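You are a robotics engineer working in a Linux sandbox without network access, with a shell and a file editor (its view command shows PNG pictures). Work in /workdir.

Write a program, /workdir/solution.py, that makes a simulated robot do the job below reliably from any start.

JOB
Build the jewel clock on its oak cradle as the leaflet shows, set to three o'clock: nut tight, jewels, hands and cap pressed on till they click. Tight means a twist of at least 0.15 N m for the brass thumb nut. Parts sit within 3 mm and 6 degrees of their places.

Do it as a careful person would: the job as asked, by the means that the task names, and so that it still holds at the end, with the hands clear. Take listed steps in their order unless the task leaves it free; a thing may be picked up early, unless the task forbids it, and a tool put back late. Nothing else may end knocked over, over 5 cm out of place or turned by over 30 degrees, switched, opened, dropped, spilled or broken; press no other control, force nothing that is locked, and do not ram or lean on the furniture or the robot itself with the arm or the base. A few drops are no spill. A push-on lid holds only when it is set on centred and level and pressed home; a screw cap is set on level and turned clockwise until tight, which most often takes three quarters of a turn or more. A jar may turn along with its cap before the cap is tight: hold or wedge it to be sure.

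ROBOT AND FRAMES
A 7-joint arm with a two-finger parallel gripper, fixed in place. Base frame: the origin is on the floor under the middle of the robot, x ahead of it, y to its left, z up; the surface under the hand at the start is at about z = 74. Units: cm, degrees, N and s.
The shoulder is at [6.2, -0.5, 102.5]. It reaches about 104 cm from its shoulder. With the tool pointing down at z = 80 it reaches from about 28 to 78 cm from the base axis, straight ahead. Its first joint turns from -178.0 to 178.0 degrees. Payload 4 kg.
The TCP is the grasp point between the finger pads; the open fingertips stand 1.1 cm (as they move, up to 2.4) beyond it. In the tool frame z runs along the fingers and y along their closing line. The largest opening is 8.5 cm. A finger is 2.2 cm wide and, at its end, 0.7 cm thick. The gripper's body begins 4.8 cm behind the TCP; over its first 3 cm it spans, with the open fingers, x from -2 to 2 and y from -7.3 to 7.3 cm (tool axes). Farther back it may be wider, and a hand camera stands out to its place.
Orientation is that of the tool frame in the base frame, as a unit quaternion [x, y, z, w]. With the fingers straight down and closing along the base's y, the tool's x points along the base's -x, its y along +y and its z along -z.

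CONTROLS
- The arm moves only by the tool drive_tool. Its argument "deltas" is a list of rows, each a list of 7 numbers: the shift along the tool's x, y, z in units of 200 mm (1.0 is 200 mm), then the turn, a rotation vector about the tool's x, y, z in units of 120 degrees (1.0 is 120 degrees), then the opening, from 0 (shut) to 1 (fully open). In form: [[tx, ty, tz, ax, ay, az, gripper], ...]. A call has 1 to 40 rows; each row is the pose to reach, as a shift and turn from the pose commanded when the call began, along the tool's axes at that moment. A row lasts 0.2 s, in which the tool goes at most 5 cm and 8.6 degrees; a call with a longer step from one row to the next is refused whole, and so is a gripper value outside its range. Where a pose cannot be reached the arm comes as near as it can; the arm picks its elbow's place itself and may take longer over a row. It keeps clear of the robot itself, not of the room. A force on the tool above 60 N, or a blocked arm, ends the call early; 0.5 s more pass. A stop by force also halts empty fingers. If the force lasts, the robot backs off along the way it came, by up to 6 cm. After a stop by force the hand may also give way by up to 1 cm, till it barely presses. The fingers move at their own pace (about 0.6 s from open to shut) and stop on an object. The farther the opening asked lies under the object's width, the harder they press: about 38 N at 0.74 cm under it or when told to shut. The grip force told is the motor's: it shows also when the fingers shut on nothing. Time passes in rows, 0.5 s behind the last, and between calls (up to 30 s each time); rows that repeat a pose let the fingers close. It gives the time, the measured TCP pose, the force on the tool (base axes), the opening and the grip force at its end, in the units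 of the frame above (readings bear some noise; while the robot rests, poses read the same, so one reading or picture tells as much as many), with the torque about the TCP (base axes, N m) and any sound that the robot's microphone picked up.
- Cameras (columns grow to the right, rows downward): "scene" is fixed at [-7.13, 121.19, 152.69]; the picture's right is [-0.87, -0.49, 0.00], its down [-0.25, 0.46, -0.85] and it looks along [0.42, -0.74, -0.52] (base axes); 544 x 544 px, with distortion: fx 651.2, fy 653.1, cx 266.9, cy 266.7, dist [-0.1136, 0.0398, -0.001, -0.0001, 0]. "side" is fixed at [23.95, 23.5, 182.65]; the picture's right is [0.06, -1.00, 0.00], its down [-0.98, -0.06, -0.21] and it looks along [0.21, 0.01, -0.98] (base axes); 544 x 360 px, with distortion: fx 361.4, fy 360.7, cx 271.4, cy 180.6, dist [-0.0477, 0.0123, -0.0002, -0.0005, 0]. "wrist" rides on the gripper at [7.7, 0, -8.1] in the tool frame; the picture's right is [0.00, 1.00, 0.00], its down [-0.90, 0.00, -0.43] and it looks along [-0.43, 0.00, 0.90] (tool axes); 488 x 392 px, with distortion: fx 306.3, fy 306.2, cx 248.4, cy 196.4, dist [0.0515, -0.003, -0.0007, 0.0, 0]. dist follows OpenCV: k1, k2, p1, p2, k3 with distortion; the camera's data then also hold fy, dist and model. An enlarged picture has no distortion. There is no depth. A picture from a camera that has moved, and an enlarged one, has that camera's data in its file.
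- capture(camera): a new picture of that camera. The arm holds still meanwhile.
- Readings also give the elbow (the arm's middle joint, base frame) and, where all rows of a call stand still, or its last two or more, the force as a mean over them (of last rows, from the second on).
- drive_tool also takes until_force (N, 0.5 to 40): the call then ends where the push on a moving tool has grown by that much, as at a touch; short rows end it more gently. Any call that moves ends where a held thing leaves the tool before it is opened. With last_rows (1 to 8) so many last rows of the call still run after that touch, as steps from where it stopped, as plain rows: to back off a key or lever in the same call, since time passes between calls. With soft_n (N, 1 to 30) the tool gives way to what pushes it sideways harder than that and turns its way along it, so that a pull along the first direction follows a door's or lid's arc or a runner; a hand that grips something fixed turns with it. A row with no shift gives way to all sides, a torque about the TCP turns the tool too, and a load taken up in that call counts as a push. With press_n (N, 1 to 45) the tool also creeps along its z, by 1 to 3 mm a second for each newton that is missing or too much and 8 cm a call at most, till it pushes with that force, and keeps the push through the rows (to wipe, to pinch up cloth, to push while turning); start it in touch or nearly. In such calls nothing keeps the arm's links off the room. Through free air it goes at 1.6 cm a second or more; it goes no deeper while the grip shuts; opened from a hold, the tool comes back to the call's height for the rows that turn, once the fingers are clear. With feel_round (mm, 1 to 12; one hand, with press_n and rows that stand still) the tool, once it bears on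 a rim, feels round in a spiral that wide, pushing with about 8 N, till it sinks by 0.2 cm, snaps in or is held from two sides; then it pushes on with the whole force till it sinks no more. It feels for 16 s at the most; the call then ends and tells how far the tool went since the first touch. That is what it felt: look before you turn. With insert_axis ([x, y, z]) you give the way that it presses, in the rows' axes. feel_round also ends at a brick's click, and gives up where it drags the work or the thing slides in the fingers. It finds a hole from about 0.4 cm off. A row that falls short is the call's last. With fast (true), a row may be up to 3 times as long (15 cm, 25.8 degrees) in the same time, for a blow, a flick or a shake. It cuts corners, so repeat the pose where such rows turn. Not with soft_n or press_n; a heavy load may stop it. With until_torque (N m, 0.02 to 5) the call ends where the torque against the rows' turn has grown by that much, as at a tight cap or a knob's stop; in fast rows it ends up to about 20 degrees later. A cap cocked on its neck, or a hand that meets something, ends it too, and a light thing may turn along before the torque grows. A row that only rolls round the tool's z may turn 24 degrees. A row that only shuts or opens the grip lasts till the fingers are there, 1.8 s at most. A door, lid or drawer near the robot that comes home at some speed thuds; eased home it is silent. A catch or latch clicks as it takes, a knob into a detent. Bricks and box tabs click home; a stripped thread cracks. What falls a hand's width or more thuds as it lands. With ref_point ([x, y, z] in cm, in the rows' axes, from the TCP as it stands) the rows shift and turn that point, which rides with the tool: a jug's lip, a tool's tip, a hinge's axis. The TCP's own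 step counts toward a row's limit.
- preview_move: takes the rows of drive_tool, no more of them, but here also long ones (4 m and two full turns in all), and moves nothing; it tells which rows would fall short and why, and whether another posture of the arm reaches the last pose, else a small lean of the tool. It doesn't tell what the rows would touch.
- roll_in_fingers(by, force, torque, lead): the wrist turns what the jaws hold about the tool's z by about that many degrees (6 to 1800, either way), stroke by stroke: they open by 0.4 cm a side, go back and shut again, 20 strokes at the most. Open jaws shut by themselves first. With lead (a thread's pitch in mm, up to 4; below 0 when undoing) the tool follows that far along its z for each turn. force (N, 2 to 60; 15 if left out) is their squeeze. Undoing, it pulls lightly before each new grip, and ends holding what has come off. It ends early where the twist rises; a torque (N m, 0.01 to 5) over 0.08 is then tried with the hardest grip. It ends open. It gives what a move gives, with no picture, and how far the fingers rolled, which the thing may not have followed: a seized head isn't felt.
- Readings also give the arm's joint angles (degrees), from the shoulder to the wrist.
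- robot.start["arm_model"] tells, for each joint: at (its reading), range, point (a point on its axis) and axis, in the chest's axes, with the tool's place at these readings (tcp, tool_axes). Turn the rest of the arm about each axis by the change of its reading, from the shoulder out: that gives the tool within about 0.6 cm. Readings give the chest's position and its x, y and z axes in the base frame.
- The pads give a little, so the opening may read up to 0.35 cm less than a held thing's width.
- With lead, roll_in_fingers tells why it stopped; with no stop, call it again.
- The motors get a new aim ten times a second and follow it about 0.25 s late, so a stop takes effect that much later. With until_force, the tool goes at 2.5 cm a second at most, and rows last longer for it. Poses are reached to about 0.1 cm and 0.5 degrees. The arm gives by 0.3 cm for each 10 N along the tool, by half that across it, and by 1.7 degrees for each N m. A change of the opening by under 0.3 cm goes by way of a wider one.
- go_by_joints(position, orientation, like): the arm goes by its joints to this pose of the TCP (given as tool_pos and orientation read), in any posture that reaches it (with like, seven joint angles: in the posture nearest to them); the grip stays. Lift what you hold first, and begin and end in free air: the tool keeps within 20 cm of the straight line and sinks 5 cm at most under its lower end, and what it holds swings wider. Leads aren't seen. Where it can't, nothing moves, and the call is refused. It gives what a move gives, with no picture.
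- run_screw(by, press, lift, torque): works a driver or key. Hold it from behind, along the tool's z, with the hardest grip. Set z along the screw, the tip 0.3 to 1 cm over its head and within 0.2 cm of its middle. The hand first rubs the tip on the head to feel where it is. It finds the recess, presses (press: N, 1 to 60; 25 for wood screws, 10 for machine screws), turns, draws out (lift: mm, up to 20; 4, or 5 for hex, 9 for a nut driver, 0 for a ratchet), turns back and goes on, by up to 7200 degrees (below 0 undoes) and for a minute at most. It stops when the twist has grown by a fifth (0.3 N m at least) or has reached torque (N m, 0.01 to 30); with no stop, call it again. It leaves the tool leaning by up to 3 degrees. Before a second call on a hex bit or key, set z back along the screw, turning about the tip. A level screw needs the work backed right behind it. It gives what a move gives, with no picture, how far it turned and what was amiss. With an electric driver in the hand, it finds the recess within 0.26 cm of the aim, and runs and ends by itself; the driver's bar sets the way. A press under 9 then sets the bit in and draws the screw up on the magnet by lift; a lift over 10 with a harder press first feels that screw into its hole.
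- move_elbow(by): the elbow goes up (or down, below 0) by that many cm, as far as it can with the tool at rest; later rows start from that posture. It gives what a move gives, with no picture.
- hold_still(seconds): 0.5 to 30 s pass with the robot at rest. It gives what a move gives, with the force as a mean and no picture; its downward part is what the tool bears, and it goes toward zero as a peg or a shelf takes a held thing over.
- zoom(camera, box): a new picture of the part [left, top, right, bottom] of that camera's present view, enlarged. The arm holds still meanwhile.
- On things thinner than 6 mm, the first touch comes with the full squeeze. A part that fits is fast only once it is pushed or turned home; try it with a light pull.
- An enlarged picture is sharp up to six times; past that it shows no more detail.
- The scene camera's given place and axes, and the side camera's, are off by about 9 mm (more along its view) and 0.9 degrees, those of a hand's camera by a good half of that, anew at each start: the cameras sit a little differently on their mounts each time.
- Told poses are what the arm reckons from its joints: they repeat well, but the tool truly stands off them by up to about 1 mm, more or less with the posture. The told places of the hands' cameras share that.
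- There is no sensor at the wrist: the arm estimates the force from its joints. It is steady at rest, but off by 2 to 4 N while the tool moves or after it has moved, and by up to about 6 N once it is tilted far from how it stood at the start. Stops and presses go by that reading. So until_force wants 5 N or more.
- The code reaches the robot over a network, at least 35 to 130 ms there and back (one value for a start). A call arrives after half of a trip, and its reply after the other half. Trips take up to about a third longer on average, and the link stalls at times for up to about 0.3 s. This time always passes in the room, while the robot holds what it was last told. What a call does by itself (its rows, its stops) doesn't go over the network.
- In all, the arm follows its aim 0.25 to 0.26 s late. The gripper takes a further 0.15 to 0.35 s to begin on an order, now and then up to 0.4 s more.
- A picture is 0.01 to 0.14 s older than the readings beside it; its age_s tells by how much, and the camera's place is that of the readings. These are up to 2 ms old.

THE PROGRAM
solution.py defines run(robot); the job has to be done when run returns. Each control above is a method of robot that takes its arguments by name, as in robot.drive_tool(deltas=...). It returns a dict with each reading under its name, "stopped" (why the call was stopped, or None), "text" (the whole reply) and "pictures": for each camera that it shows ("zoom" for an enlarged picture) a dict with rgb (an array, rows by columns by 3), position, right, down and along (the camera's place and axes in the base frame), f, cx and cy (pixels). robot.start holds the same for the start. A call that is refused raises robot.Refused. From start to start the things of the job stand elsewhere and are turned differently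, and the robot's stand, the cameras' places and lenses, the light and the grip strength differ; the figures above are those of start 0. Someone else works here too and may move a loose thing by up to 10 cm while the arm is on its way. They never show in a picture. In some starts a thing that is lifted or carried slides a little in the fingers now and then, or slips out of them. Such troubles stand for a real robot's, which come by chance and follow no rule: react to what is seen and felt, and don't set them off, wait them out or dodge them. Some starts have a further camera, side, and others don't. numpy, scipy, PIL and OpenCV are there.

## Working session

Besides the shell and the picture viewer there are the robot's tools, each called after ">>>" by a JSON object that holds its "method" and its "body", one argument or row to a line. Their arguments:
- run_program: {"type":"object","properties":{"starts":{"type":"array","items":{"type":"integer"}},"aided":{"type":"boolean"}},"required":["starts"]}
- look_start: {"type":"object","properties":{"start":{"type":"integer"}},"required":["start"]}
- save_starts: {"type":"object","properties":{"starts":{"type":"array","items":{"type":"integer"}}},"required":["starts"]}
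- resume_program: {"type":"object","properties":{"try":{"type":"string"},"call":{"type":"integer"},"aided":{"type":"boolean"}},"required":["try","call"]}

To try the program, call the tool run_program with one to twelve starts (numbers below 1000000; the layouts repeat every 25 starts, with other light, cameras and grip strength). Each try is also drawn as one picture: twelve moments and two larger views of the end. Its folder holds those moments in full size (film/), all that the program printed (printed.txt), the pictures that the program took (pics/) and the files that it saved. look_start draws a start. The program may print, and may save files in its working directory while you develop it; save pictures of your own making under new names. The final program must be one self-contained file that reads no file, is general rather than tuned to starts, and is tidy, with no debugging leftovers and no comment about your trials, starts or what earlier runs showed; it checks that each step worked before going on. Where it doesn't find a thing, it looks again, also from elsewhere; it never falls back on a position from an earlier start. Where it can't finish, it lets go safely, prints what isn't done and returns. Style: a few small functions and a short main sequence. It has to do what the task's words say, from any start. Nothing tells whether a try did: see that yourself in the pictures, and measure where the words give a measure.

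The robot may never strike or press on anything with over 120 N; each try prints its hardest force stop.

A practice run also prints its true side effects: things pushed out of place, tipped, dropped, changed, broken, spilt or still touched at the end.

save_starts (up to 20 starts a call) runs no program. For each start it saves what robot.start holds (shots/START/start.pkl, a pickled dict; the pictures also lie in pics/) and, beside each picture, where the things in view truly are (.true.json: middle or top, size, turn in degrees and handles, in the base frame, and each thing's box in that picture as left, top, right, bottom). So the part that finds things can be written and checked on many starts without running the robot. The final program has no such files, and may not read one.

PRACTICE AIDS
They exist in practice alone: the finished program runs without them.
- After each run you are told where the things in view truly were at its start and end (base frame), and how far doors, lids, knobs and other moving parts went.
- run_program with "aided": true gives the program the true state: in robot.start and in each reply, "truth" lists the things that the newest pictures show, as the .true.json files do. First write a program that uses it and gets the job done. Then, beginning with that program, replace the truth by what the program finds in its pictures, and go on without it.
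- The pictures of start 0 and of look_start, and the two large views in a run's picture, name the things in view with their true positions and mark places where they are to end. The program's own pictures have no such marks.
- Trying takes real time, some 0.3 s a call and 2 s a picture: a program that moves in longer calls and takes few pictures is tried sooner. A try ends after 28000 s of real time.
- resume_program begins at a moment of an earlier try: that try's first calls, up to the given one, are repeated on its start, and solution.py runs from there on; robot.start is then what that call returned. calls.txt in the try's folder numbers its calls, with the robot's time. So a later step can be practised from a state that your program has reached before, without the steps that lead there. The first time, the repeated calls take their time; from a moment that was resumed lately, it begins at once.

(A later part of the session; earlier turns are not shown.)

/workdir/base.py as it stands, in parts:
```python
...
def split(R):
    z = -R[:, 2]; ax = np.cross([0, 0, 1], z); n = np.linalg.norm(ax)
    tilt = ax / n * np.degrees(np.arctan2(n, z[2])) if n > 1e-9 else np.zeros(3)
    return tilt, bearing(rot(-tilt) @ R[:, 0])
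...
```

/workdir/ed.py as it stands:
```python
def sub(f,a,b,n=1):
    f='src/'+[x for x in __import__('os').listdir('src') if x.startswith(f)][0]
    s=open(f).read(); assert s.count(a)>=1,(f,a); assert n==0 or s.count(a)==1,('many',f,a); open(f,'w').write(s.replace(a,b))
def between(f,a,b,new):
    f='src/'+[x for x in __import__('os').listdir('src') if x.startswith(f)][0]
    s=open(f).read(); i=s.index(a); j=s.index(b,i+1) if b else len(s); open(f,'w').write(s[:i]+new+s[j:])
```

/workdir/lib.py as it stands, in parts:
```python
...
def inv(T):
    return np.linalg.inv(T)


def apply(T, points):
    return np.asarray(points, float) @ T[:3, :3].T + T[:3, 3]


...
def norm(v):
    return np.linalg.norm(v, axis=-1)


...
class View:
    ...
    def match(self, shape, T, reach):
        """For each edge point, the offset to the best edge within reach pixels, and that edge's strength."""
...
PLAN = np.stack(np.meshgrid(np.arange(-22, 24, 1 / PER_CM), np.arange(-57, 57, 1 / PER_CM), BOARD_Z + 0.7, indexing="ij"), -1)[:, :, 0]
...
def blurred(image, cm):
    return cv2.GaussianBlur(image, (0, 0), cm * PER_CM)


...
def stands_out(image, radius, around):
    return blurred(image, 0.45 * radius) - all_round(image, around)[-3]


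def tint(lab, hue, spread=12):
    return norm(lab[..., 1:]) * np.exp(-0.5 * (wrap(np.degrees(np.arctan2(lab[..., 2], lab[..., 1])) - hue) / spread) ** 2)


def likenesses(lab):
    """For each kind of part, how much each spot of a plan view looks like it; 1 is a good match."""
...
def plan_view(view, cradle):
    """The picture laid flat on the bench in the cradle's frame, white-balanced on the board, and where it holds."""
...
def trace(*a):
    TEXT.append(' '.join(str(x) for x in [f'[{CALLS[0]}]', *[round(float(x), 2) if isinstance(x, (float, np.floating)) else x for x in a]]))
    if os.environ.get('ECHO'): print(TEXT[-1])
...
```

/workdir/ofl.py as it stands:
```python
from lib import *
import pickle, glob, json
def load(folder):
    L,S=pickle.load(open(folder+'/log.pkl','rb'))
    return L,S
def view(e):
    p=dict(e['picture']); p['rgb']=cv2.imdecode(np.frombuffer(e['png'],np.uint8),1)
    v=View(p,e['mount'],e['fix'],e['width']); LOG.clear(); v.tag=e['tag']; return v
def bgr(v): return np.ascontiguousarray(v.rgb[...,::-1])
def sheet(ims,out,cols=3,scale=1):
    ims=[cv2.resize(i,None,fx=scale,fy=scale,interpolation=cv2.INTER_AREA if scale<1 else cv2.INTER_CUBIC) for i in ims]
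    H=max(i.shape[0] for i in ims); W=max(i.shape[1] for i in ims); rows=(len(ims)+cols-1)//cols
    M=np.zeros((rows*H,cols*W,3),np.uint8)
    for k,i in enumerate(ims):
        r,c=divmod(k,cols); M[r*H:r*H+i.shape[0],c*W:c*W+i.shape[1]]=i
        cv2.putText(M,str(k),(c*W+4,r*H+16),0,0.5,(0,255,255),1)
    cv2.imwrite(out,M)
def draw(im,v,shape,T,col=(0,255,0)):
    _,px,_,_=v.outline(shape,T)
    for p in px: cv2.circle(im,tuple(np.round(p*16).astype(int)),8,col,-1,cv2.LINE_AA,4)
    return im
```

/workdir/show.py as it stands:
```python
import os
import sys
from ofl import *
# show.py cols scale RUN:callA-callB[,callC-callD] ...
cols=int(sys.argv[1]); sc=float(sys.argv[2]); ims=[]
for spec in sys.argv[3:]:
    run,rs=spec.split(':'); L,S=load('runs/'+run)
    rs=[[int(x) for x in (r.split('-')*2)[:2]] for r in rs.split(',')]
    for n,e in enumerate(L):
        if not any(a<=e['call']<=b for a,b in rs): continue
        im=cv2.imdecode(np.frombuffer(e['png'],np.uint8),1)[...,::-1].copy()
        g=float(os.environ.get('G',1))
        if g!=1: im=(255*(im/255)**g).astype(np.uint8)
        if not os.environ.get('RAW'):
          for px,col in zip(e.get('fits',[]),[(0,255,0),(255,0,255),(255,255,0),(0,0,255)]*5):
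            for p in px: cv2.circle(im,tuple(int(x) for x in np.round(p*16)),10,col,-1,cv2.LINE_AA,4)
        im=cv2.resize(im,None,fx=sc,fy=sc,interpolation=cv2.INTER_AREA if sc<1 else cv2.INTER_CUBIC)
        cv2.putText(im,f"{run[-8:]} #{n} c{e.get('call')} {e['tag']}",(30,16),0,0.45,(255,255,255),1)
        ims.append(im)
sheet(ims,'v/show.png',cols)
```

>>> {"method": "run_program", "body": {
  "starts": [1,2,3,4,5,6,7,8]
}}

```text
start 1: the program ran to its end; ended at 1752 s after 1072 calls; force stops 0; side effects: none; picture: runs/018_start1/film.png
truly, at the start (base frame, cm): black clock movement middle [22.6, 40.2, 78.5], turned 161.0 degrees; red rubber ring middle [20.5, 47.4, 76.1], turned -45.0 degrees; cream clock face middle [29.3, 61.8, 75.7], turned -45.0 degrees; silver washer middle [16.3, 51.6, 76.1], turned -45.0 degrees; brass thumb nut middle [8.9, 68.2, 74.4], turned -174.0 degrees; red jewel middle [71.6, 13.8, 75.7], turned 167.0 degrees; orange jewel middle [64.3, 26.0, 75.7], turned 63.0 degrees; yellow jewel middle [32.6, 32.7, 75.7], turned -85.0 degrees; green jewel middle [54.2, 16.3, 75.7], turned 130.0 degrees; blue jewel middle [68.2, 18.5, 75.7], turned -157.0 degrees; purple jewel middle [65.5, 36.1, 75.7], turned -172.0 degrees; red jewel middle [77.2, 22.1, 75.7], turned 16.0 degrees; orange jewel middle [64.9, 6.2, 75.7], turned 17.0 degrees; yellow jewel middle [60.7, 23.1, 75.7], turned -60.0 degrees; green jewel middle [59.2, 47.0, 75.7], turned -40.0 degrees; blue jewel middle [47.7, 11.4, 75.0], turned -48.0 degrees
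truly, at the end (base frame, cm): black clock movement middle [46.8, 39.2, 79.2], turned -46.0 degrees; cream clock face middle [46.9, 39.3, 78.3], turned -46.0 degrees; silver washer middle [46.3, 38.6, 79.3], turned -79.0 degrees; brass thumb nut middle [46.2, 38.6, 79.9], turned 174.0 degrees; red jewel middle [51.4, 43.6, 78.9], turned -105.0 degrees; orange jewel middle [53.1, 40.4, 78.9], turned 120.0 degrees; yellow jewel middle [39.4, 40.6, 78.9], turned -77.0 degrees; green jewel middle [41.3, 43.8, 78.9], turned 163.0 degrees; blue jewel middle [47.9, 31.8, 78.9], turned -136.0 degrees; purple jewel middle [44.3, 31.8, 78.9], turned 179.0 degrees; red jewel middle [41.1, 33.7, 78.9], turned -17.0 degrees; orange jewel middle [39.4, 37.0, 78.9], turned 103.0 degrees; yellow jewel middle [53.1, 36.7, 78.9], turned -31.0 degrees; green jewel middle [51.2, 33.5, 78.9], turned -2.0 degrees; blue jewel middle [44.6, 45.6, 78.9], turned 166.0 degrees; purple jewel middle [48.2, 45.5, 78.9], turned -1.0 degrees
red jewel at 6: it slipped out of the fingers
yellow jewel at 8: it does not go on
yellow jewel at 8: it does not go on
yellow jewel at 8: it does not go on
yellow jewel at 8: it does not go on
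yellow jewel at 8: it does not go on
yellow jewel at 8: it does not go on
yellow jewel at 8: it does not go on
yellow jewel at 8: it does not go on
yellow jewel at 8: it does not go on
yellow jewel at 8: it slipped out of the fingers
The clock is built and shows three o'clock.

start 2: the program ran to its end; ended at 970 s after 577 calls; force stops 0; side effects: none; picture: runs/018_start2/film.png
truly, at the start (base frame, cm): black clock movement middle [39.6, 26.5, 78.2], turned -151.0 degrees; red rubber ring middle [27.6, 47.4, 76.1], turned -45.0 degrees; cream clock face middle [38.1, 58.2, 75.7], turned 133.0 degrees; silver washer middle [23.3, 51.6, 76.1], turned -45.0 degrees; brass thumb nut middle [30.5, 39.2, 75.3], turned -56.0 degrees; red jewel middle [51.9, 21.8, 75.7], turned -38.0 degrees; orange jewel middle [61.3, 3.4, 74.8], turned -110.0 degrees; yellow jewel middle [58.2, 20.6, 75.7], turned -56.0 degrees; green jewel middle [75.3, 23.4, 75.7], turned 17.0 degrees; blue jewel middle [74.8, 9.9, 75.7], turned -35.0 degrees; purple jewel middle [85.3, 23.3, 75.7], turned -79.0 degrees; red jewel middle [49.1, 50.5, 75.7], turned 45.0 degrees; orange jewel middle [48.1, 24.0, 75.7], turned 38.0 degrees; yellow jewel middle [55.1, 9.3, 74.8], turned -74.0 degrees; green jewel middle [64.2, 0.5, 74.8], turned 141.0 degrees; blue jewel middle [67.9, 22.9, 75.7], turned -33.0 degrees
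truly, at the end (base frame, cm): black clock movement middle [53.6, 38.8, 79.1], turned -45.0 degrees; red rubber ring middle [53.0, 38.2, 77.3], turned -70.0 degrees; cream clock face middle [53.8, 38.9, 78.3], turned -45.0 degrees; silver washer middle [53.1, 38.3, 79.3], turned -71.0 degrees; brass thumb nut middle [30.5, 39.2, 75.3], turned -56.0 degrees; red jewel middle [51.9, 21.8, 75.7], turned -38.0 degrees; orange jewel middle [61.3, 3.4, 74.8], turned -110.0 degrees; yellow jewel middle [58.2, 20.6, 75.7], turned -56.0 degrees; green jewel middle [75.3, 23.4, 75.7], turned 17.0 degrees; blue jewel middle [74.8, 9.9, 75.7], turned -35.0 degrees; purple jewel middle [85.3, 23.3, 75.7], turned -79.0 degrees; red jewel middle [49.1, 50.5, 75.7], turned 45.0 degrees; orange jewel middle [48.1, 24.0, 75.7], turned 38.0 degrees; yellow jewel middle [55.1, 9.3, 74.8], turned -74.0 degrees; green jewel middle [64.2, 0.5, 74.8], turned 141.0 degrees; blue jewel middle [67.9, 22.9, 75.7], turned -33.0 degrees
nut: it has been moved
nut: the fingers missed it
nut: the fingers missed it
nut: it has been moved
nut: it has been moved
nut: it has been moved
nut: it has been moved
nut: it has been moved
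nut: it has been moved
nut: it has been moved
nut: the fingers missed it
nut: the fingers missed it
nut: it has been moved
nut: the fingers missed it
nut: it has been moved
nut: it has been moved
Stopped: the nut could not be fitted
Not done: nut, red jewel at 12, orange jewel at 1, yellow jewel at 2, green jewel at 3, blue jewel at 4, purple jewel at 5, red jewel at 6, orange jewel at 7, yellow jewel at 8, green jewel at 9, blue jewel at 10, purple jewel at 11, hour hand, minute hand, cap

start 3: the program ran to its end; ended at 924 s after 560 calls; force stops 0; side effects: none; picture: runs/018_start3/film.png
truly, at the start (base frame, cm): black clock movement middle [47.3, 40.3, 78.5], turned -117.0 degrees; red rubber ring middle [48.0, 49.0, 76.1], turned -90.0 degrees; cream clock face middle [64.4, 53.0, 75.7], turned -90.0 degrees; silver washer middle [48.0, 55.0, 76.1], turned -90.0 degrees; brass thumb nut middle [51.6, 52.5, 75.3], turned 154.0 degrees; red jewel middle [68.9, 10.2, 75.7], turned -120.0 degrees; orange jewel middle [72.8, 0.0, 75.7], turned -174.0 degrees; yellow jewel middle [42.3, -8.0, 74.8], turned 27.0 degrees; green jewel middle [72.8, 4.5, 75.7], turned -172.0 degrees; blue jewel middle [53.5, -4.3, 75.7], turned 47.0 degrees; purple jewel middle [63.6, 9.9, 75.7], turned 156.0 degrees; red jewel middle [40.8, 29.6, 74.8], turned 67.0 degrees; orange jewel middle [40.6, 12.1, 74.8], turned 136.0 degrees; yellow jewel middle [52.8, 2.4, 75.7], turned 114.0 degrees; green jewel middle [68.8, 4.2, 75.7], turned -172.0 degrees; blue jewel middle [63.4, 1.0, 75.7], turned -71.0 degrees
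truly, at the end (base frame, cm): black clock movement middle [60.4, 24.7, 79.2], turned -90.0 degrees; red rubber ring middle [59.5, 24.7, 77.3], turned -106.0 degrees; cream clock face middle [60.4, 24.6, 78.3], turned -91.0 degrees; silver washer middle [59.5, 24.7, 79.3], turned -126.0 degrees; brass thumb nut middle [59.5, 24.7, 79.9], turned 103.0 degrees; red jewel middle [66.6, 24.6, 78.9], turned -136.0 degrees; orange jewel middle [65.6, 21.0, 78.9], turned -135.0 degrees; yellow jewel middle [56.0, 30.8, 78.9], turned 59.0 degrees; green jewel middle [59.6, 31.8, 78.9], turned -158.0 degrees; blue jewel middle [63.1, 30.8, 78.9], turned 60.0 degrees; purple jewel middle [53.3, 21.2, 78.9], turned 119.0 degrees; red jewel middle [52.4, 24.7, 78.9], turned 92.0 degrees; orange jewel middle [53.4, 28.3, 78.9], turned 90.0 degrees; yellow jewel middle [62.9, 18.5, 78.9], turned 134.0 degrees; green jewel middle [59.4, 17.6, 78.9], turned -149.0 degrees; blue jewel middle [55.8, 18.6, 78.9], turned -61.0 degrees
The clock is built and shows three o'clock.

start 4: the program ran to its end; ended at 1376 s after 815 calls; force stops 0; side effects: none; picture: runs/018_start4/film.png
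truly, at the start (base frame, cm): black clock movement middle [2.8, 67.3, 78.3], turned -137.0 degrees; red rubber ring middle [13.4, 54.4, 76.1], turned -45.0 degrees; cream clock face middle [22.2, 68.9, 75.7], turned -45.0 degrees; silver washer middle [9.2, 58.7, 76.1], turned -45.0 degrees; brass thumb nut middle [-1.7, 73.5, 74.4], turned -159.0 degrees; red jewel middle [32.9, 24.6, 74.8], turned -118.0 degrees; orange jewel middle [56.1, 6.2, 75.7], turned -147.0 degrees; yellow jewel middle [69.7, 27.4, 75.7], turned 126.0 degrees; green jewel middle [61.7, 27.2, 75.7], turned -4.0 degrees; blue jewel middle [41.6, 25.7, 75.7], turned -28.0 degrees; purple jewel middle [50.9, 9.1, 74.8], turned 61.0 degrees; red jewel middle [35.8, 30.0, 75.7], turned 78.0 degrees; orange jewel middle [57.8, 22.2, 75.7], turned -13.0 degrees; yellow jewel middle [66.8, 39.2, 75.7], turned 123.0 degrees; green jewel middle [51.3, 55.3, 75.7], turned -81.0 degrees; blue jewel middle [58.5, 9.6, 75.7], turned -105.0 degrees
truly, at the end (base frame, cm): black clock movement middle [39.5, 45.9, 79.2], turned -46.0 degrees; red rubber ring middle [38.9, 45.3, 77.3], turned -57.0 degrees; cream clock face middle [39.6, 45.9, 78.3], turned -45.0 degrees; silver washer middle [38.9, 45.2, 79.3], turned -76.0 degrees; brass thumb nut middle [38.9, 45.3, 79.9], turned 175.0 degrees; red jewel middle [43.9, 50.3, 78.9], turned -106.0 degrees; orange jewel middle [32.1, 43.4, 78.9], turned -59.0 degrees; yellow jewel middle [45.8, 43.5, 78.9], turned 151.0 degrees; green jewel middle [33.9, 50.3, 78.9], turned 31.0 degrees; blue jewel middle [40.8, 38.4, 78.9], turned -15.0 degrees; purple jewel middle [40.7, 52.1, 78.9], turned 29.0 degrees; red jewel middle [33.9, 40.2, 78.9], turned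 30.0 degrees; orange jewel middle [45.8, 47.2, 78.9], turned 44.0 degrees; yellow jewel middle [32.1, 47.1, 78.9], turned 139.0 degrees; green jewel middle [44.0, 40.3, 78.9], turned -119.0 degrees; blue jewel middle [37.1, 52.1, 78.9], turned -59.0 degrees
nut: it has been moved
purple jewel at 11: it is nowhere to be seen
minute hand: it slipped out of the fingers
The clock is built and shows three o'clock.

start 5: the program ran to its end; ended at 979 s after 589 calls; force stops 0; side effects: none; picture: runs/018_start5/film.png
truly, at the start (base frame, cm): black clock movement middle [24.3, 53.3, 78.5], turned -45.0 degrees; red rubber ring middle [17.0, 58.0, 76.1], turned -45.0 degrees; cream clock face middle [25.0, 74.4, 75.7], turned 40.0 degrees; silver washer middle [12.7, 62.2, 76.1], turned -45.0 degrees; brass thumb nut middle [40.1, 66.7, 75.3], turned -83.0 degrees; red jewel middle [57.1, 31.0, 75.7], turned 20.0 degrees; orange jewel middle [34.0, 36.0, 75.7], turned -102.0 degrees; yellow jewel middle [75.3, 38.3, 75.7], turned 94.0 degrees; green jewel middle [53.4, 13.3, 75.0], turned -43.0 degrees; blue jewel middle [68.0, 26.2, 75.7], turned 61.0 degrees; purple jewel middle [50.2, 16.3, 74.8], turned 23.0 degrees; red jewel middle [67.5, 45.3, 75.7], turned 109.0 degrees; orange jewel middle [62.1, 9.0, 75.0], turned -131.0 degrees; yellow jewel middle [42.2, 24.3, 74.8], turned 53.0 degrees; green jewel middle [63.0, 13.2, 75.7], turned -69.0 degrees; blue jewel middle [50.9, 25.7, 75.7], turned -12.0 degrees
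truly, at the end (base frame, cm): black clock movement middle [43.0, 49.4, 79.2], turned -46.0 degrees; red rubber ring middle [42.4, 48.8, 77.3], turned -60.0 degrees; cream clock face middle [43.1, 49.5, 78.3], turned -45.0 degrees; silver washer middle [42.4, 48.8, 79.3], turned -76.0 degrees; brass thumb nut middle [42.4, 48.9, 79.9], turned -111.0 degrees; red jewel middle [37.4, 43.8, 78.9], turned -15.0 degrees; orange jewel middle [49.3, 50.7, 78.9], turned -60.0 degrees; yellow jewel middle [35.6, 50.7, 78.9], turned 119.0 degrees; green jewel middle [37.4, 53.9, 78.9], turned -16.0 degrees; blue jewel middle [40.6, 55.7, 78.9], turned 90.0 degrees; purple jewel middle [40.6, 42.0, 78.9], turned 46.0 degrees; red jewel middle [47.4, 53.9, 78.9], turned 135.0 degrees; orange jewel middle [35.6, 47.0, 78.9], turned 15.0 degrees; yellow jewel middle [49.3, 47.0, 78.9], turned 75.0 degrees; green jewel middle [47.4, 43.9, 78.9], turned -30.0 degrees; blue jewel middle [44.3, 42.0, 78.9], turned 0.0 degrees
The clock is built and shows three o'clock.

start 6: the program ran to its end; ended at 1900 s after 1018 calls; force stops 0; side effects: none; picture: runs/018_start6/film.png
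truly, at the start (base frame, cm): black clock movement middle [37.6, 21.6, 78.4], turned -83.0 degrees; red rubber ring middle [43.0, 54.0, 76.1], turned -90.0 degrees; cream clock face middle [61.5, 60.2, 75.7], turned -101.0 degrees; silver washer middle [43.0, 60.0, 76.1], turned -90.0 degrees; brass thumb nut middle [36.9, 53.6, 74.4], turned 0.0 degrees; red jewel middle [34.9, 11.0, 74.8], turned -138.0 degrees; orange jewel middle [56.4, 8.3, 75.7], turned -95.0 degrees; yellow jewel middle [61.7, -14.3, 74.8], turned 101.0 degrees; green jewel middle [65.6, -7.6, 75.7], turned 147.0 degrees; blue jewel middle [52.6, 17.3, 75.7], turned -51.0 degrees; purple jewel middle [35.9, 3.4, 74.8], turned -21.0 degrees; red jewel middle [41.7, 32.5, 75.7], turned -81.0 degrees; orange jewel middle [70.1, 21.0, 75.7], turned -147.0 degrees; yellow jewel middle [68.7, 11.7, 75.7], turned 21.0 degrees; green jewel middle [57.3, 42.3, 75.7], turned 138.0 degrees; blue jewel middle [35.9, 32.3, 74.8], turned 150.0 degrees
truly, at the end (base frame, cm): black clock movement middle [55.4, 29.6, 79.2], turned -91.0 degrees; red rubber ring middle [54.5, 29.5, 77.3], turned -136.0 degrees; cream clock face middle [55.5, 29.5, 78.3], turned -89.0 degrees; silver washer middle [54.6, 29.5, 79.3], turned -129.0 degrees; brass thumb nut middle [54.6, 29.6, 79.9], turned -66.0 degrees; red jewel middle [47.5, 29.4, 78.9], turned 47.0 degrees; orange jewel middle [60.8, 26.0, 78.9], turned -61.0 degrees; yellow jewel middle [58.2, 23.4, 78.9], turned 76.0 degrees; green jewel middle [54.5, 36.6, 78.9], turned -179.0 degrees; blue jewel middle [51.1, 23.3, 78.9], turned -104.0 degrees; purple jewel middle [60.7, 33.1, 78.9], turned -61.0 degrees; red jewel middle [61.7, 29.6, 78.9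], turned -119.0 degrees; orange jewel middle [48.4, 33.0, 78.9], turned -150.0 degrees; yellow jewel middle [51.0, 35.6, 78.9], turned 26.0 degrees; green jewel middle [54.7, 22.4, 78.9], turned 120.0 degrees; blue jewel middle [58.1, 35.7, 78.9], turned 136.0 degrees
minute hand: it is not on its seat
minute hand: the fingers met something
minute hand: the fingers cannot get at it
minute hand: the fingers cannot get at it
minute hand: the fingers cannot get at it
minute hand: the fingers cannot get at it
minute hand: the fingers cannot get at it
minute hand: the fingers cannot get at it
minute hand: the fingers cannot get at it
minute hand: the fingers cannot get at it
minute hand: the fingers cannot get at it
minute hand: the fingers cannot get at it
minute hand: the fingers cannot get at it
minute hand: the fingers cannot get at it
minute hand: the fingers cannot get at it
minute hand: it is not on its seat
Stopped: the minute hand could not be fitted
Not done: minute hand, cap

start 7: the program ran to its end; ended at 1004 s after 597 calls; force stops 0; side effects: none; picture: runs/018_start7/film.png
truly, at the start (base frame, cm): black clock movement middle [32.8, 34.9, 78.5], turned 132.0 degrees; red rubber ring middle [24.0, 50.9, 76.1], turned -45.0 degrees; cream clock face middle [32.8, 65.3, 75.7], turned -45.0 degrees; silver washer middle [19.8, 55.2, 76.1], turned -45.0 degrees; brass thumb nut middle [36.1, 51.2, 75.3], turned -125.0 degrees; red jewel middle [73.9, 14.8, 75.7], turned -72.0 degrees; orange jewel middle [68.2, 24.3, 75.7], turned 41.0 degrees; yellow jewel middle [78.2, 27.3, 75.7], turned 74.0 degrees; green jewel middle [49.8, 14.4, 74.8], turned 145.0 degrees; blue jewel middle [61.3, 28.4, 75.7], turned -179.0 degrees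; purple jewel middle [47.3, 25.2, 75.7], turned 15.0 degrees; red jewel middle [58.0, 14.3, 75.7], turned -98.0 degrees; orange jewel middle [76.2, 9.1, 75.0], turned 56.0 degrees; yellow jewel middle [56.9, 21.3, 75.7], turned -178.0 degrees; green jewel middle [63.9, 8.6, 75.7], turned -90.0 degrees; blue jewel middle [38.5, 31.3, 75.7], turned -177.0 degrees
truly, at the end (base frame, cm): black clock movement middle [50.0, 42.4, 79.2], turned -45.0 degrees; red rubber ring middle [49.5, 41.9, 77.3], turned -78.0 degrees; cream clock face middle [50.1, 42.5, 78.3], turned -45.0 degrees; silver washer middle [49.4, 41.9, 79.3], turned -68.0 degrees; brass thumb nut middle [49.4, 41.8, 79.9], turned -153.0 degrees; red jewel middle [54.5, 46.9, 78.9], turned -20.0 degrees; orange jewel middle [56.3, 43.7, 78.9], turned 120.0 degrees; yellow jewel middle [56.3, 40.0, 78.9], turned 150.0 degrees; green jewel middle [54.5, 36.8, 78.9], turned 105.0 degrees; blue jewel middle [51.3, 35.0, 78.9], turned -165.0 degrees; purple jewel middle [51.3, 48.7, 78.9], turned -15.0 degrees; red jewel middle [44.4, 36.9, 78.9], turned -119.0 degrees; orange jewel middle [42.6, 40.0, 78.9], turned 151.0 degrees; yellow jewel middle [42.6, 43.7, 78.9], turned -135.0 degrees; green jewel middle [44.4, 46.9, 78.9], turned -60.0 degrees; blue jewel middle [47.6, 48.7, 78.9], turned -166.0 degrees
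red jewel at 12: it has been moved
green jewel at 3: the fingers met something
The clock is built and shows three o'clock.

start 8: the program ran to its end; ended at 897 s after 565 calls; force stops 0; side effects: none; picture: runs/018_start8/film.png
truly, at the start (base frame, cm): black clock movement middle [41.9, 19.9, 78.2], turned 134.0 degrees; red rubber ring middle [48.0, 29.0, 76.1], turned -90.0 degrees; cream clock face middle [66.1, 31.7, 75.7], turned -10.0 degrees; silver washer middle [48.0, 35.0, 76.1], turned -90.0 degrees; brass thumb nut middle [56.5, 55.5, 74.4], turned -149.0 degrees; red jewel middle [72.1, -27.7, 75.7], turned 76.0 degrees; orange jewel middle [56.3, 17.5, 75.7], turned -40.0 degrees; yellow jewel middle [45.6, -33.0, 75.7], turned -90.0 degrees; green jewel middle [74.5, -18.4, 75.7], turned 179.0 degrees; blue jewel middle [59.9, -8.9, 75.7], turned 39.0 degrees; purple jewel middle [39.5, 5.9, 74.8], turned -42.0 degrees; red jewel middle [48.2, -12.8, 75.7], turned 85.0 degrees; orange jewel middle [63.6, -31.8, 75.7], turned 79.0 degrees; yellow jewel middle [45.0, -25.8, 75.7], turned -119.0 degrees; green jewel middle [52.0, -16.8, 75.7], turned 27.0 degrees; blue jewel middle [45.9, 1.8, 75.7], turned 172.0 degrees
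truly, at the end (base frame, cm): black clock movement middle [60.3, 4.6, 79.2], turned -90.0 degrees; red rubber ring middle [59.4, 4.6, 77.3], turned -123.0 degrees; cream clock face middle [60.4, 4.6, 78.3], turned -90.0 degrees; silver washer middle [59.5, 4.6, 79.3], turned -142.0 degrees; brass thumb nut middle [59.5, 4.6, 79.9], turned -176.0 degrees; red jewel middle [52.4, 4.6, 78.9], turned 60.0 degrees; orange jewel middle [65.7, 1.1, 78.9], turned -29.0 degrees; yellow jewel middle [55.9, 10.8, 78.9], turned -30.0 degrees; green jewel middle [59.5, -2.5, 78.9], turned -135.0 degrees; blue jewel middle [56.0, -1.5, 78.9], turned 15.0 degrees; purple jewel middle [65.6, 8.2, 78.9], turned -104.0 degrees; red jewel middle [66.6, 4.6, 78.9], turned 106.0 degrees; orange jewel middle [53.3, 8.2, 78.9], turned 150.0 degrees; yellow jewel middle [63.1, -1.5, 78.9], turned -74.0 degrees; green jewel middle [59.5, 11.7, 78.9], turned 60.0 degrees; blue jewel middle [63.0, 10.8, 78.9], turned 178.0 degrees
purple jewel at 5: it slipped out of the fingers
The clock is built and shows three o'clock.
```

```bash
cd /workdir; ls runs | tail -9
cat pp.sh; for s in 1 2 3 4 5 6 7 8; do echo "--- $s"; grep -E "TROUBLE|pop|thud|turned|push 18|tamp|shove" runs/018_start$s/trace.txt | cut -c1-150 | head -14; done
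```

```text
017_start9
018_start1
018_start2
018_start3
018_start4
018_start5
018_start6
018_start7
018_start8
#!/bin/bash
# compact view of a printed.txt
sed -e 's/; the commanded pose now lies on the row.s line, as far along as the tool got//; s/the force on the tool changed by as much as was asked/FORCE/; s/; the commanded pose is now the measured one//; s/mean force/mF/; s/  */ /g; s/\[ /[/g; s/-0\. /0 /g; s/ 0\. / 0 /g; s/0\.\]/0]/g; s/ \]/]/g' $(ls runs/$1/trace.txt runs/$1/printed.txt 2>/dev/null | tail -1) | grep -v -E "${2:-^$}" | cut -c1-${3:-260}
--- 1
[358] TROUBLE red jewel at 6 it slipped out of the fingers
[459] == turned yellow jewel at 8 815.7 J3 1.0
[476] push 18 F [-1.1, -2.5, 15.9] Tz -0.05 w 2.0 
[484] push 18 F [-3.5, -3.5, 14.8] Tz -0.07 w 2.0 
[492] push 18 F [-3.3, -3.7, 16.3] Tz 0.02 w 2.0 
[493] TROUBLE yellow jewel at 8 it does not go on
[518] push 18 F [-2.3, -4.3, 14.6] Tz 0.04 w 1.96 
[526] push 18 F [-1.2, -1.7, 15.6] Tz 0.01 w 1.96 
[534] push 18 F [-2.5, -3.6, 16.1] Tz -0.07 w 1.96 
[535] TROUBLE yellow jewel at 8 it does not go on
[561] push 18 F [-3.0, -4.9, 15.2] Tz -0.22 w 1.96 
[569] push 18 F [-3.4, -5.9, 25.9] Tz -0.17 w 1.96 
[577] push 18 F [-3.2, -4.0, 15.9] Tz -0.22 w 1.96 
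[578] TROUBLE yellow jewel at 8 it does not go on
--- 2
[191] TROUBLE nut it has been moved
[207] TROUBLE nut the fingers missed it
[223] TROUBLE nut the fingers missed it
[246] TROUBLE nut it has been moved
[269] TROUBLE nut it has been moved
[292] TROUBLE nut it has been moved
[315] TROUBLE nut it has been moved
[340] TROUBLE nut it has been moved
[363] TROUBLE nut it has been moved
[387] TROUBLE nut it has been moved
[474] TROUBLE nut the fingers missed it
[490] TROUBLE nut the fingers missed it
[513] TROUBLE nut it has been moved
[529] TROUBLE nut the fingers missed it
--- 3
[55] tamp movement 7 F [-0.6, 0.6, 3.8] Tz 0.03 w 1.32 
[375] == turned orange jewel at 7 633.3 J3 3.9
[394] == turned orange jewel at 7 671.3 J3 9.2
--- 4
[124] TROUBLE nut it has been moved
[605] TROUBLE purple jewel at 11 it is nowhere to be seen
[696] == turned minute hand 1194.4 J3 -38.8
[725] TROUBLE minute hand it slipped out of the fingers
--- 5
[382] == turned orange jewel at 7 668.3 J3 -5.3
[401] == turned orange jewel at 7 703.8 J3 1.7
[460] == turned green jewel at 9 794.9 J3 -34.2
--- 6
[76] tamp rubber ring 7 F [1.0, -0.3, 2.5] Tz 0.11 w 1.15 stopped in row 34: FORCE
[284] == turned yellow jewel at 2 516.8 J3 5.6
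[303] == turned yellow jewel at 2 552.0 J3 3.6
[323] == turned yellow jewel at 2 589.5 J3 -7.4
[412] == turned red jewel at 6 726.0 J3 8.9
[431] == turned red jewel at 6 764.2 J3 6.8
[595] tamp minute hand 8 F [-1.7, -1.7, 5.2] Tz -0.03 w 0.4 
[596] tamp minute hand 13 F [-1.8, -1.5, 9.0] Tz -0.05 w 0.4 
[597] tamp minute hand 18 F [-3.6, -2.5, 12.8] Tz -0.06 w 0.4 
[602] TROUBLE minute hand it is not on its seat
[658] TROUBLE minute hand the fingers met something
[711] TROUBLE minute hand the fingers cannot get at it
[732] TROUBLE minute hand the fingers cannot get at it
[753] TROUBLE minute hand the fingers cannot get at it
--- 7
[78] tamp rubber ring 7 F [0.2, -0.8, 3.0] Tz 0.05 w 1.2 stopped in row 34: FORCE
[234] TROUBLE red jewel at 12 it has been moved
[314] == turned green jewel at 3 584.5 J3 -15.4
[322] TROUBLE green jewel at 3 the fingers met something
[416] == turned orange jewel at 7 736.3 J3 -0.2
[435] == turned orange jewel at 7 772.7 J3 8.1
--- 8
[303] TROUBLE purple jewel at 5 it slipped out of the fingers
[506] push 18 F [0.3, -1.3, 1.7] Tz -0.15 w 1.56 the tool went since the first touch: [0.0, -0.03, -0.13]|heard: snap|stopped in row 3: it sank and be
```

```bash
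cd /workdir && sed -i 's#ls runs/$1/trace.txt runs/$1/printed.txt 2>/dev/null | tail -1#ls runs/$1/printed.txt runs/$1/trace.txt 2>/dev/null | tail -1#' pp.sh; ./pp.sh 018_start2 'stroke|let go' 170 | sed -n '/next nut/,/246. TROUBLE/p'; ./pp.sh 018_start4 'stroke|let go' 170 | sed -n '/next nut/,/first turn/p';  G=0.8 python3 show.py 5 0.62 018_start2:120-215
```

```text
[122] == next nut 183.5 J3 11.9
[126] recognise nut True 0.32 [-8.86 -16.3 -2.09 -3.6 21.01 -16.24]
[133] recognise nut True 0.24 [10.28 8.3 -1.19 0.58 95.01 -1.23]
[140] recognise nut True 0.25 [9.93 -9.47 -2.49 -72.4 61.32 67.65]
[147] recognise nut True 0.33 [15.23 -11.77 -1.89 0.2 90.43 0.21]
[154] recognise nut True 0.17 [-9.67 8.7 -1.67 -101.17 40.53 101.83]
[162] recognise nut True 0.28 [10.01 -9.52 -2.52 -68.51 68.69 69.41]
[184] recognise nut True 0.48 [3.72 -6.17 0.58 0.1 -1.79 0.38]
[189] recognise nut True 0.43 [3.59 -6.17 0.37 0.2 -2.85 -1.41]
[189] hold 2.43 0.03 [np.float64(351.5892560213095), 0] -0.0 -3.92
[191] above 0.35 [0.1 0.04 0 0 0 0] [-0.01 0 0.02 0.13 -0.12 0.05]
[191] TROUBLE nut it has been moved
[199] clock 0.75 [0.02 0.12 0 0.01 0 -0.04]
[203] seated nut 0.42 [-0.02 0.04 -0.34 0.09 0.06 -1.42]
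[203] runout [-0.02 0.04 0]
[207] TROUBLE nut the fingers missed it
[215] clock 0.75 [0.01 0.1 0 0.01 0 0.01]
[219] seated nut 0.41 [-0.01 0.04 -0.34 0.11 0.02 0.9]
[219] runout [-0.01 0.04 0]
[223] TROUBLE nut the fingers missed it
[231] clock 0.75 [-0.01 0.09 0 0.01 0 0.18]
[235] seated nut 0.44 [0.14 -0.05 -0.4 0.09 0 1.91]
[239] recognise nut True 0.46 [3.7 -6.16 0.52 -0.04 -1.22 0.26]
[244] recognise nut True 0.4 [3.59 -6.19 0.37 0.26 -1.49 -0.85]
[244] hold 2.41 0.03 [np.float64(351.7347967099037), 0] -0.0 -3.92
[246] above 0.34 [0.14 0.02 0 0 0 0] [0 -0.03 0.01 0.11 0 0.02]
[246] TROUBLE nut it has been moved
[117] == next nut 184.8 J3 -12.0
[121] recognise nut True 0.72 [-8.67 48.67 -3.43 2.63 -3.43 -6.48]
[121] hold 0.9 0.42 [np.float64(413.1881175422893), 5] 5.0 -5.85
[124] above 0.07 [0.7 0.16 0 0 0 0] [0. 0 0. 0.01 -0.05 -0.02]
[124] TROUBLE nut it has been moved
[134] recognise nut True 0.71 [-4.76 55.46 -3.59 3.51 -2.3 0.77]
[134] hold 1.35 2.06 [np.float64(385.6106471115676), 25] 25.0 -21.79
[136] above 0.56 [-0.03 -0.06 0 0 0. 0] [-0.04 -0.01 0.06 -0.04 -0.05 0.03]
[140] grip 2.39 29.6
[144] in hand 0.67 [-0.02 0.1 0.12 -1.88 5.12 3.16] 2.39
[144] mark 0.52 [-0.17 -0.04 0 0 0 0]
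[146] in F [-2.3, 0.1, 4.1] Tz 0.09 w 2.39 
[146] gap -0.08 [-0.01 0.01]
[147] first turn F [-0.7, -3.4, 8.8] Tz 0.08 w 2.39 
```

View /workdir/v/show.png

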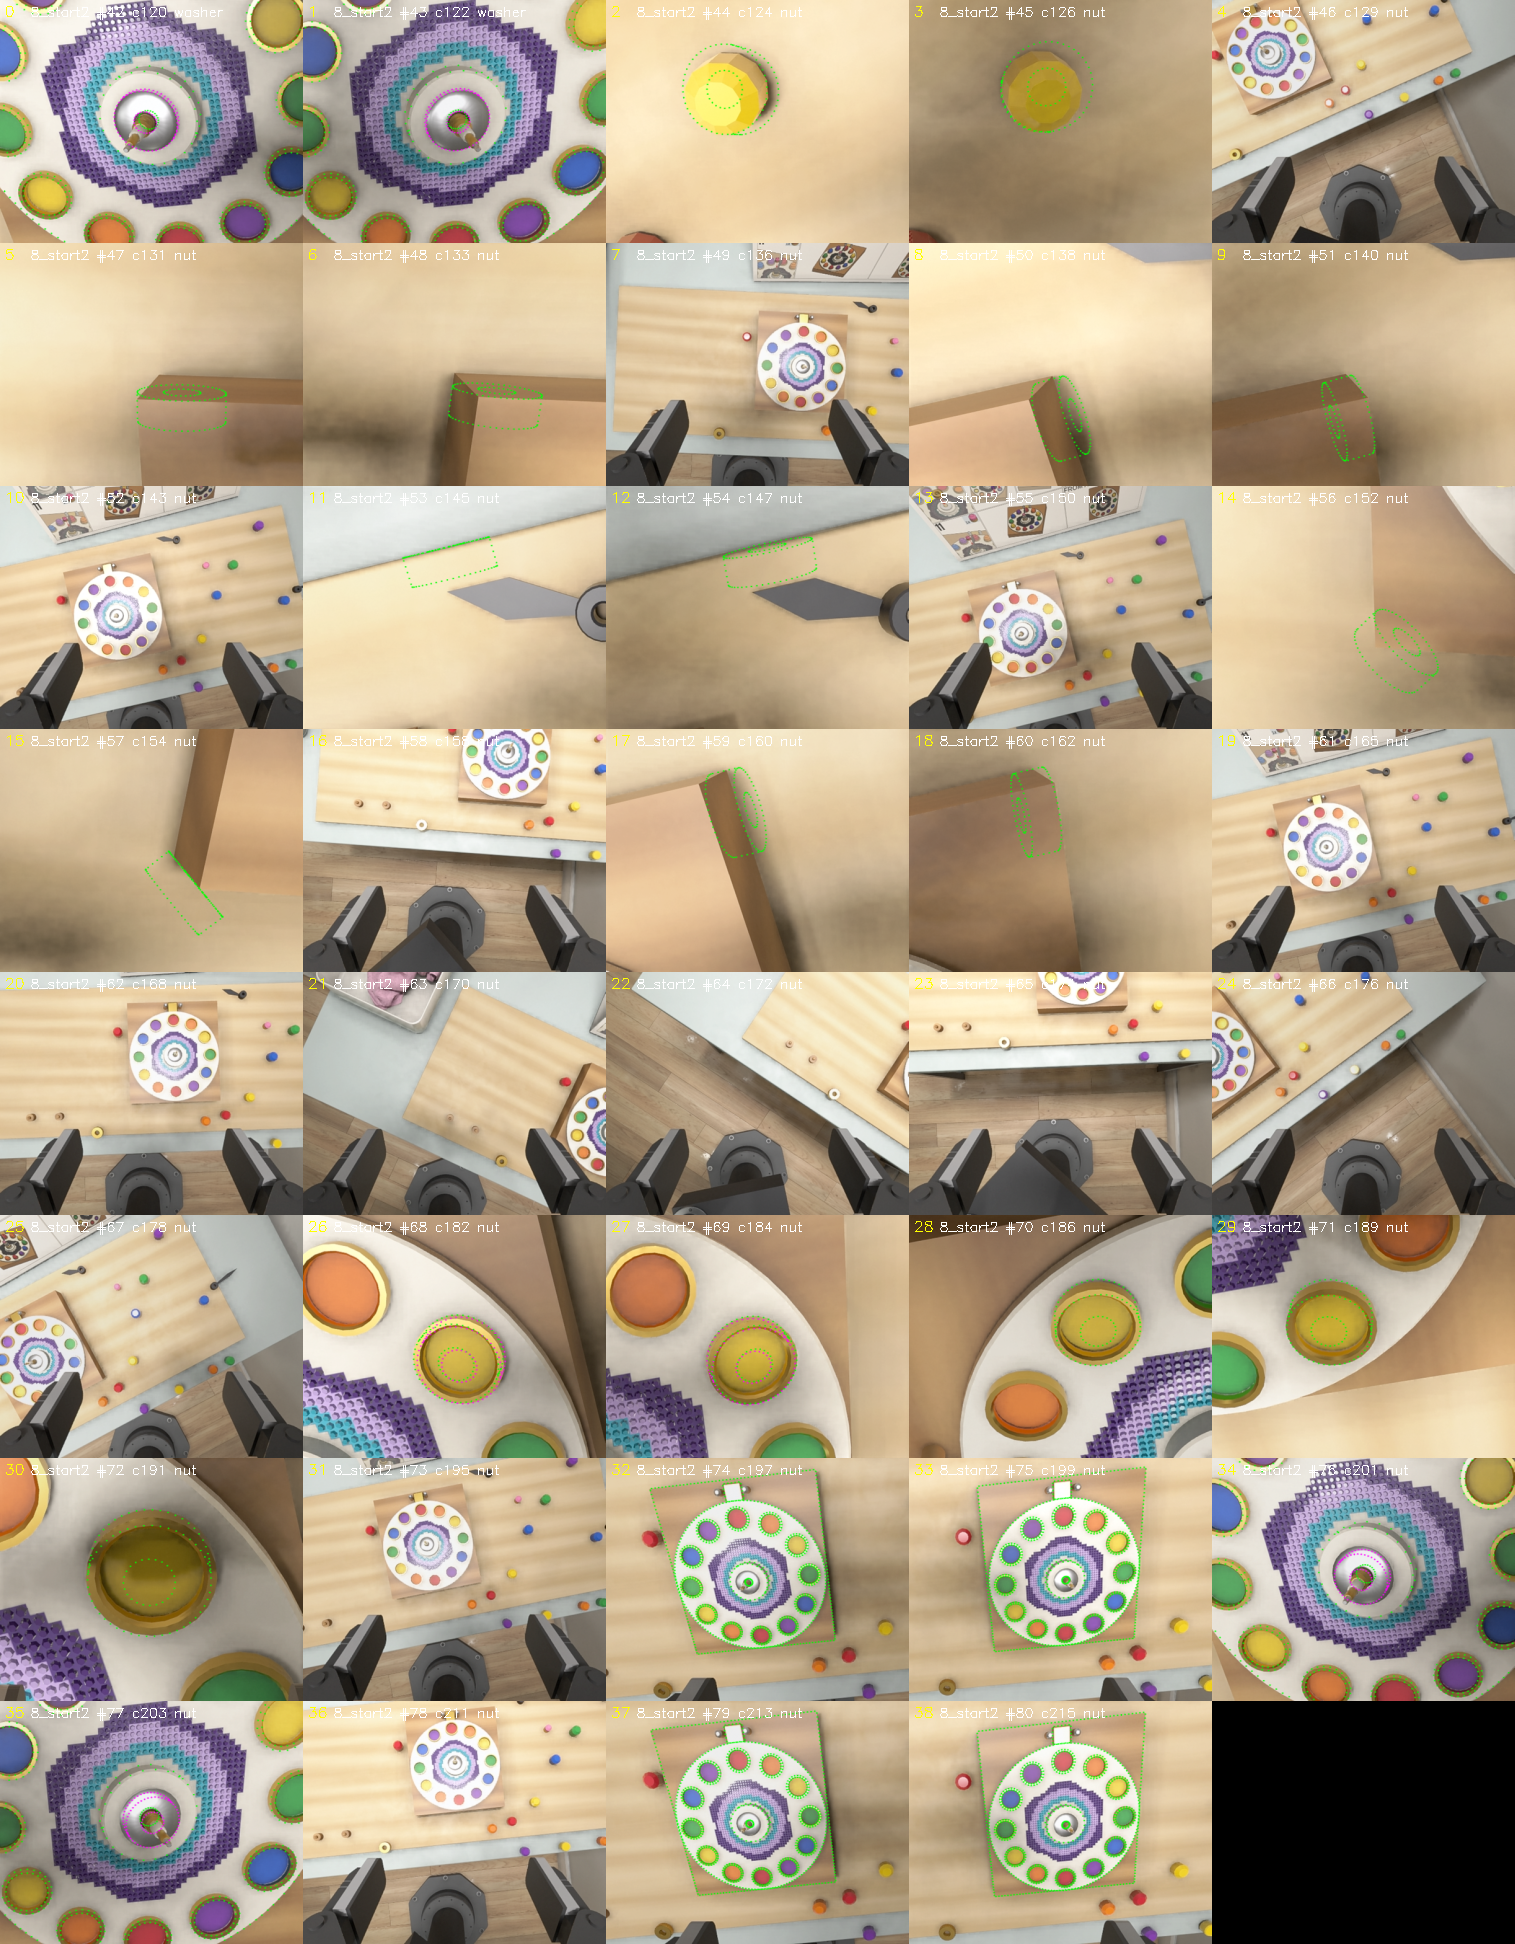

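```bash
cd /workdir && cat > t15.py <<'E'
import sys
from ofl import *
run,kind=sys.argv[1:3]; P=np.array([float(x) for x in sys.argv[3].split(',')])
L,S=load('runs/'+run); ck=S['ck']; F=ck[min(ck)]['bench']['frame']
p=apply(inv(F),P); print(p); i,j=np.unravel_index(norm(PLAN[...,:2]-p[:2]).argmin(),PLAN.shape[:2])
ims=[]
for n,e in enumerate(L):
    if e['picture']['f']>330 or not e['fix'][0,3] or e['call']>int(sys.argv[4]): continue
    v=view(e); lab,seen=plan_view(v,F)
    if not seen[i,j]: continue
    M=likenesses(lab); w=np.s_[i-6:i+7,j-6:j+7]
    print(n,e['call'],{k:round(float(m[w].max()),2) for k,m in M.items() if m[w].max()>0.25 or k==kind}, 'hole',stands_out(-lab[...,0],0.3,0.85)[w].max().round(1),'tint',blurred(tint(lab,92,20),0.7)[i,j].round(1), lab[i+5,j].round(0))
    a=cv2.cvtColor(lab,cv2.COLOR_Lab2BGR)[max(i-20,0):i+20,j-20:j+20]
    ims.append(cv2.resize((a*255).astype(np.uint8),(200,200),interpolation=cv2.INTER_NEAREST))
sheet(ims,'v/show.png',7)
E
python3 t15.py 018_start2 nut 30.5,39.2,75.3 200; for k in seated recognise above 'in hand' mark; do echo "== $k"; cat runs/018_start[134578]/trace.txt | grep -E "^\[[0-9]+\] $k" | python3 -c "
import sys,re,collections
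D=collections.defaultdict(list)
for l in sys.stdin:
    m=re.match(r'\[\d+\] (.*?) (True |False )?([\d.]+) \[',l); n=re.sub(r'\w+ jewel at \d+','jewel',m[1]); D[n].append(float(m[3]))
for n,v in D.items(): print(n,sorted(v)[:14],len(v))"; done
```

```text
[-15.27  16.72  -2.19]
10 25 {'nut': 0.33} hole 29.6 tint 18.5 [80.  3. 18.]
11 27 {'nut': 0.43, 'hand': 0.41} hole 44.0 tint 19.5 [86. -1. 21.]
58 158 {'nut': 0.29} hole 27.9 tint 17.7 [84.  2. 13.]
64 172 {'nut': 0.32} hole 40.1 tint 18.5 [82.  2. 18.]
65 174 {'nut': 0.42, 'hand': 0.34} hole 40.9 tint 19.5 [83. -1. 21.]
== seated
seated movement [0.72, 0.8, 0.81, 0.82, 0.83, 0.84, 0.86] 7
seated rubber ring [0.26, 0.8, 0.8, 0.81, 0.82, 0.83, 0.84] 7
seated face [0.77, 0.8, 0.81, 0.82, 0.84, 0.85] 6
seated washer [0.64, 0.64, 0.64, 0.66, 0.66, 0.7] 6
seated nut [0.7, 0.71, 0.72, 0.72, 0.74, 0.74] 6
seated jewel [0.4, 0.41, 0.44] 3
seated hour hand [0.49, 0.73, 0.73, 0.74, 0.75, 0.76] 6
seated minute hand [0.49, 0.78, 0.8, 0.81, 0.82, 0.83] 6
seated cap [0.74, 0.74, 0.74, 0.76, 0.77, 0.77] 6
== recognise
recognise movement [0.78, 0.8, 0.82, 0.83, 0.84, 0.85] 6
recognise rubber ring [0.8, 0.89, 0.91, 0.92, 0.93, 0.93] 6
recognise face [0.83, 0.83, 0.85, 0.88, 0.88, 0.89] 6
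recognise washer [0.74, 0.81, 0.87, 0.88, 0.92, 0.93] 6
recognise nut [0.64, 0.68, 0.69, 0.7, 0.71, 0.72, 0.72, 0.73] 8
recognise jewel [0.25, 0.36, 0.38, 0.38, 0.38, 0.4, 0.41, 0.42, 0.42, 0.43, 0.44, 0.45, 0.46, 0.47] 145
recognise hour hand [0.61, 0.63, 0.73, 0.75, 0.81, 0.84, 0.85, 0.85, 0.85, 0.86, 0.89] 11
recognise minute hand [0.12, 0.39, 0.65, 0.65, 0.79, 0.82, 0.82, 0.84, 0.85, 0.87, 0.89, 0.89, 0.9] 13
recognise cap [0.56, 0.64, 0.79, 0.83, 0.84, 0.85, 0.86] 7
== above
above [0.05, 0.07, 0.52, 0.54, 0.56, 0.57, 0.6, 0.61, 0.65, 0.66, 0.68, 0.68, 0.69, 0.69] 147
== in hand
in hand [0.43, 0.5, 0.5, 0.55, 0.58, 0.58, 0.59, 0.61, 0.62, 0.62, 0.63, 0.63, 0.63, 0.63] 152
== mark
mark [0.51, 0.51, 0.52, 0.54, 0.55, 0.56, 0.57, 0.58, 0.62, 0.62, 0.62, 0.62, 0.63, 0.63] 146
```

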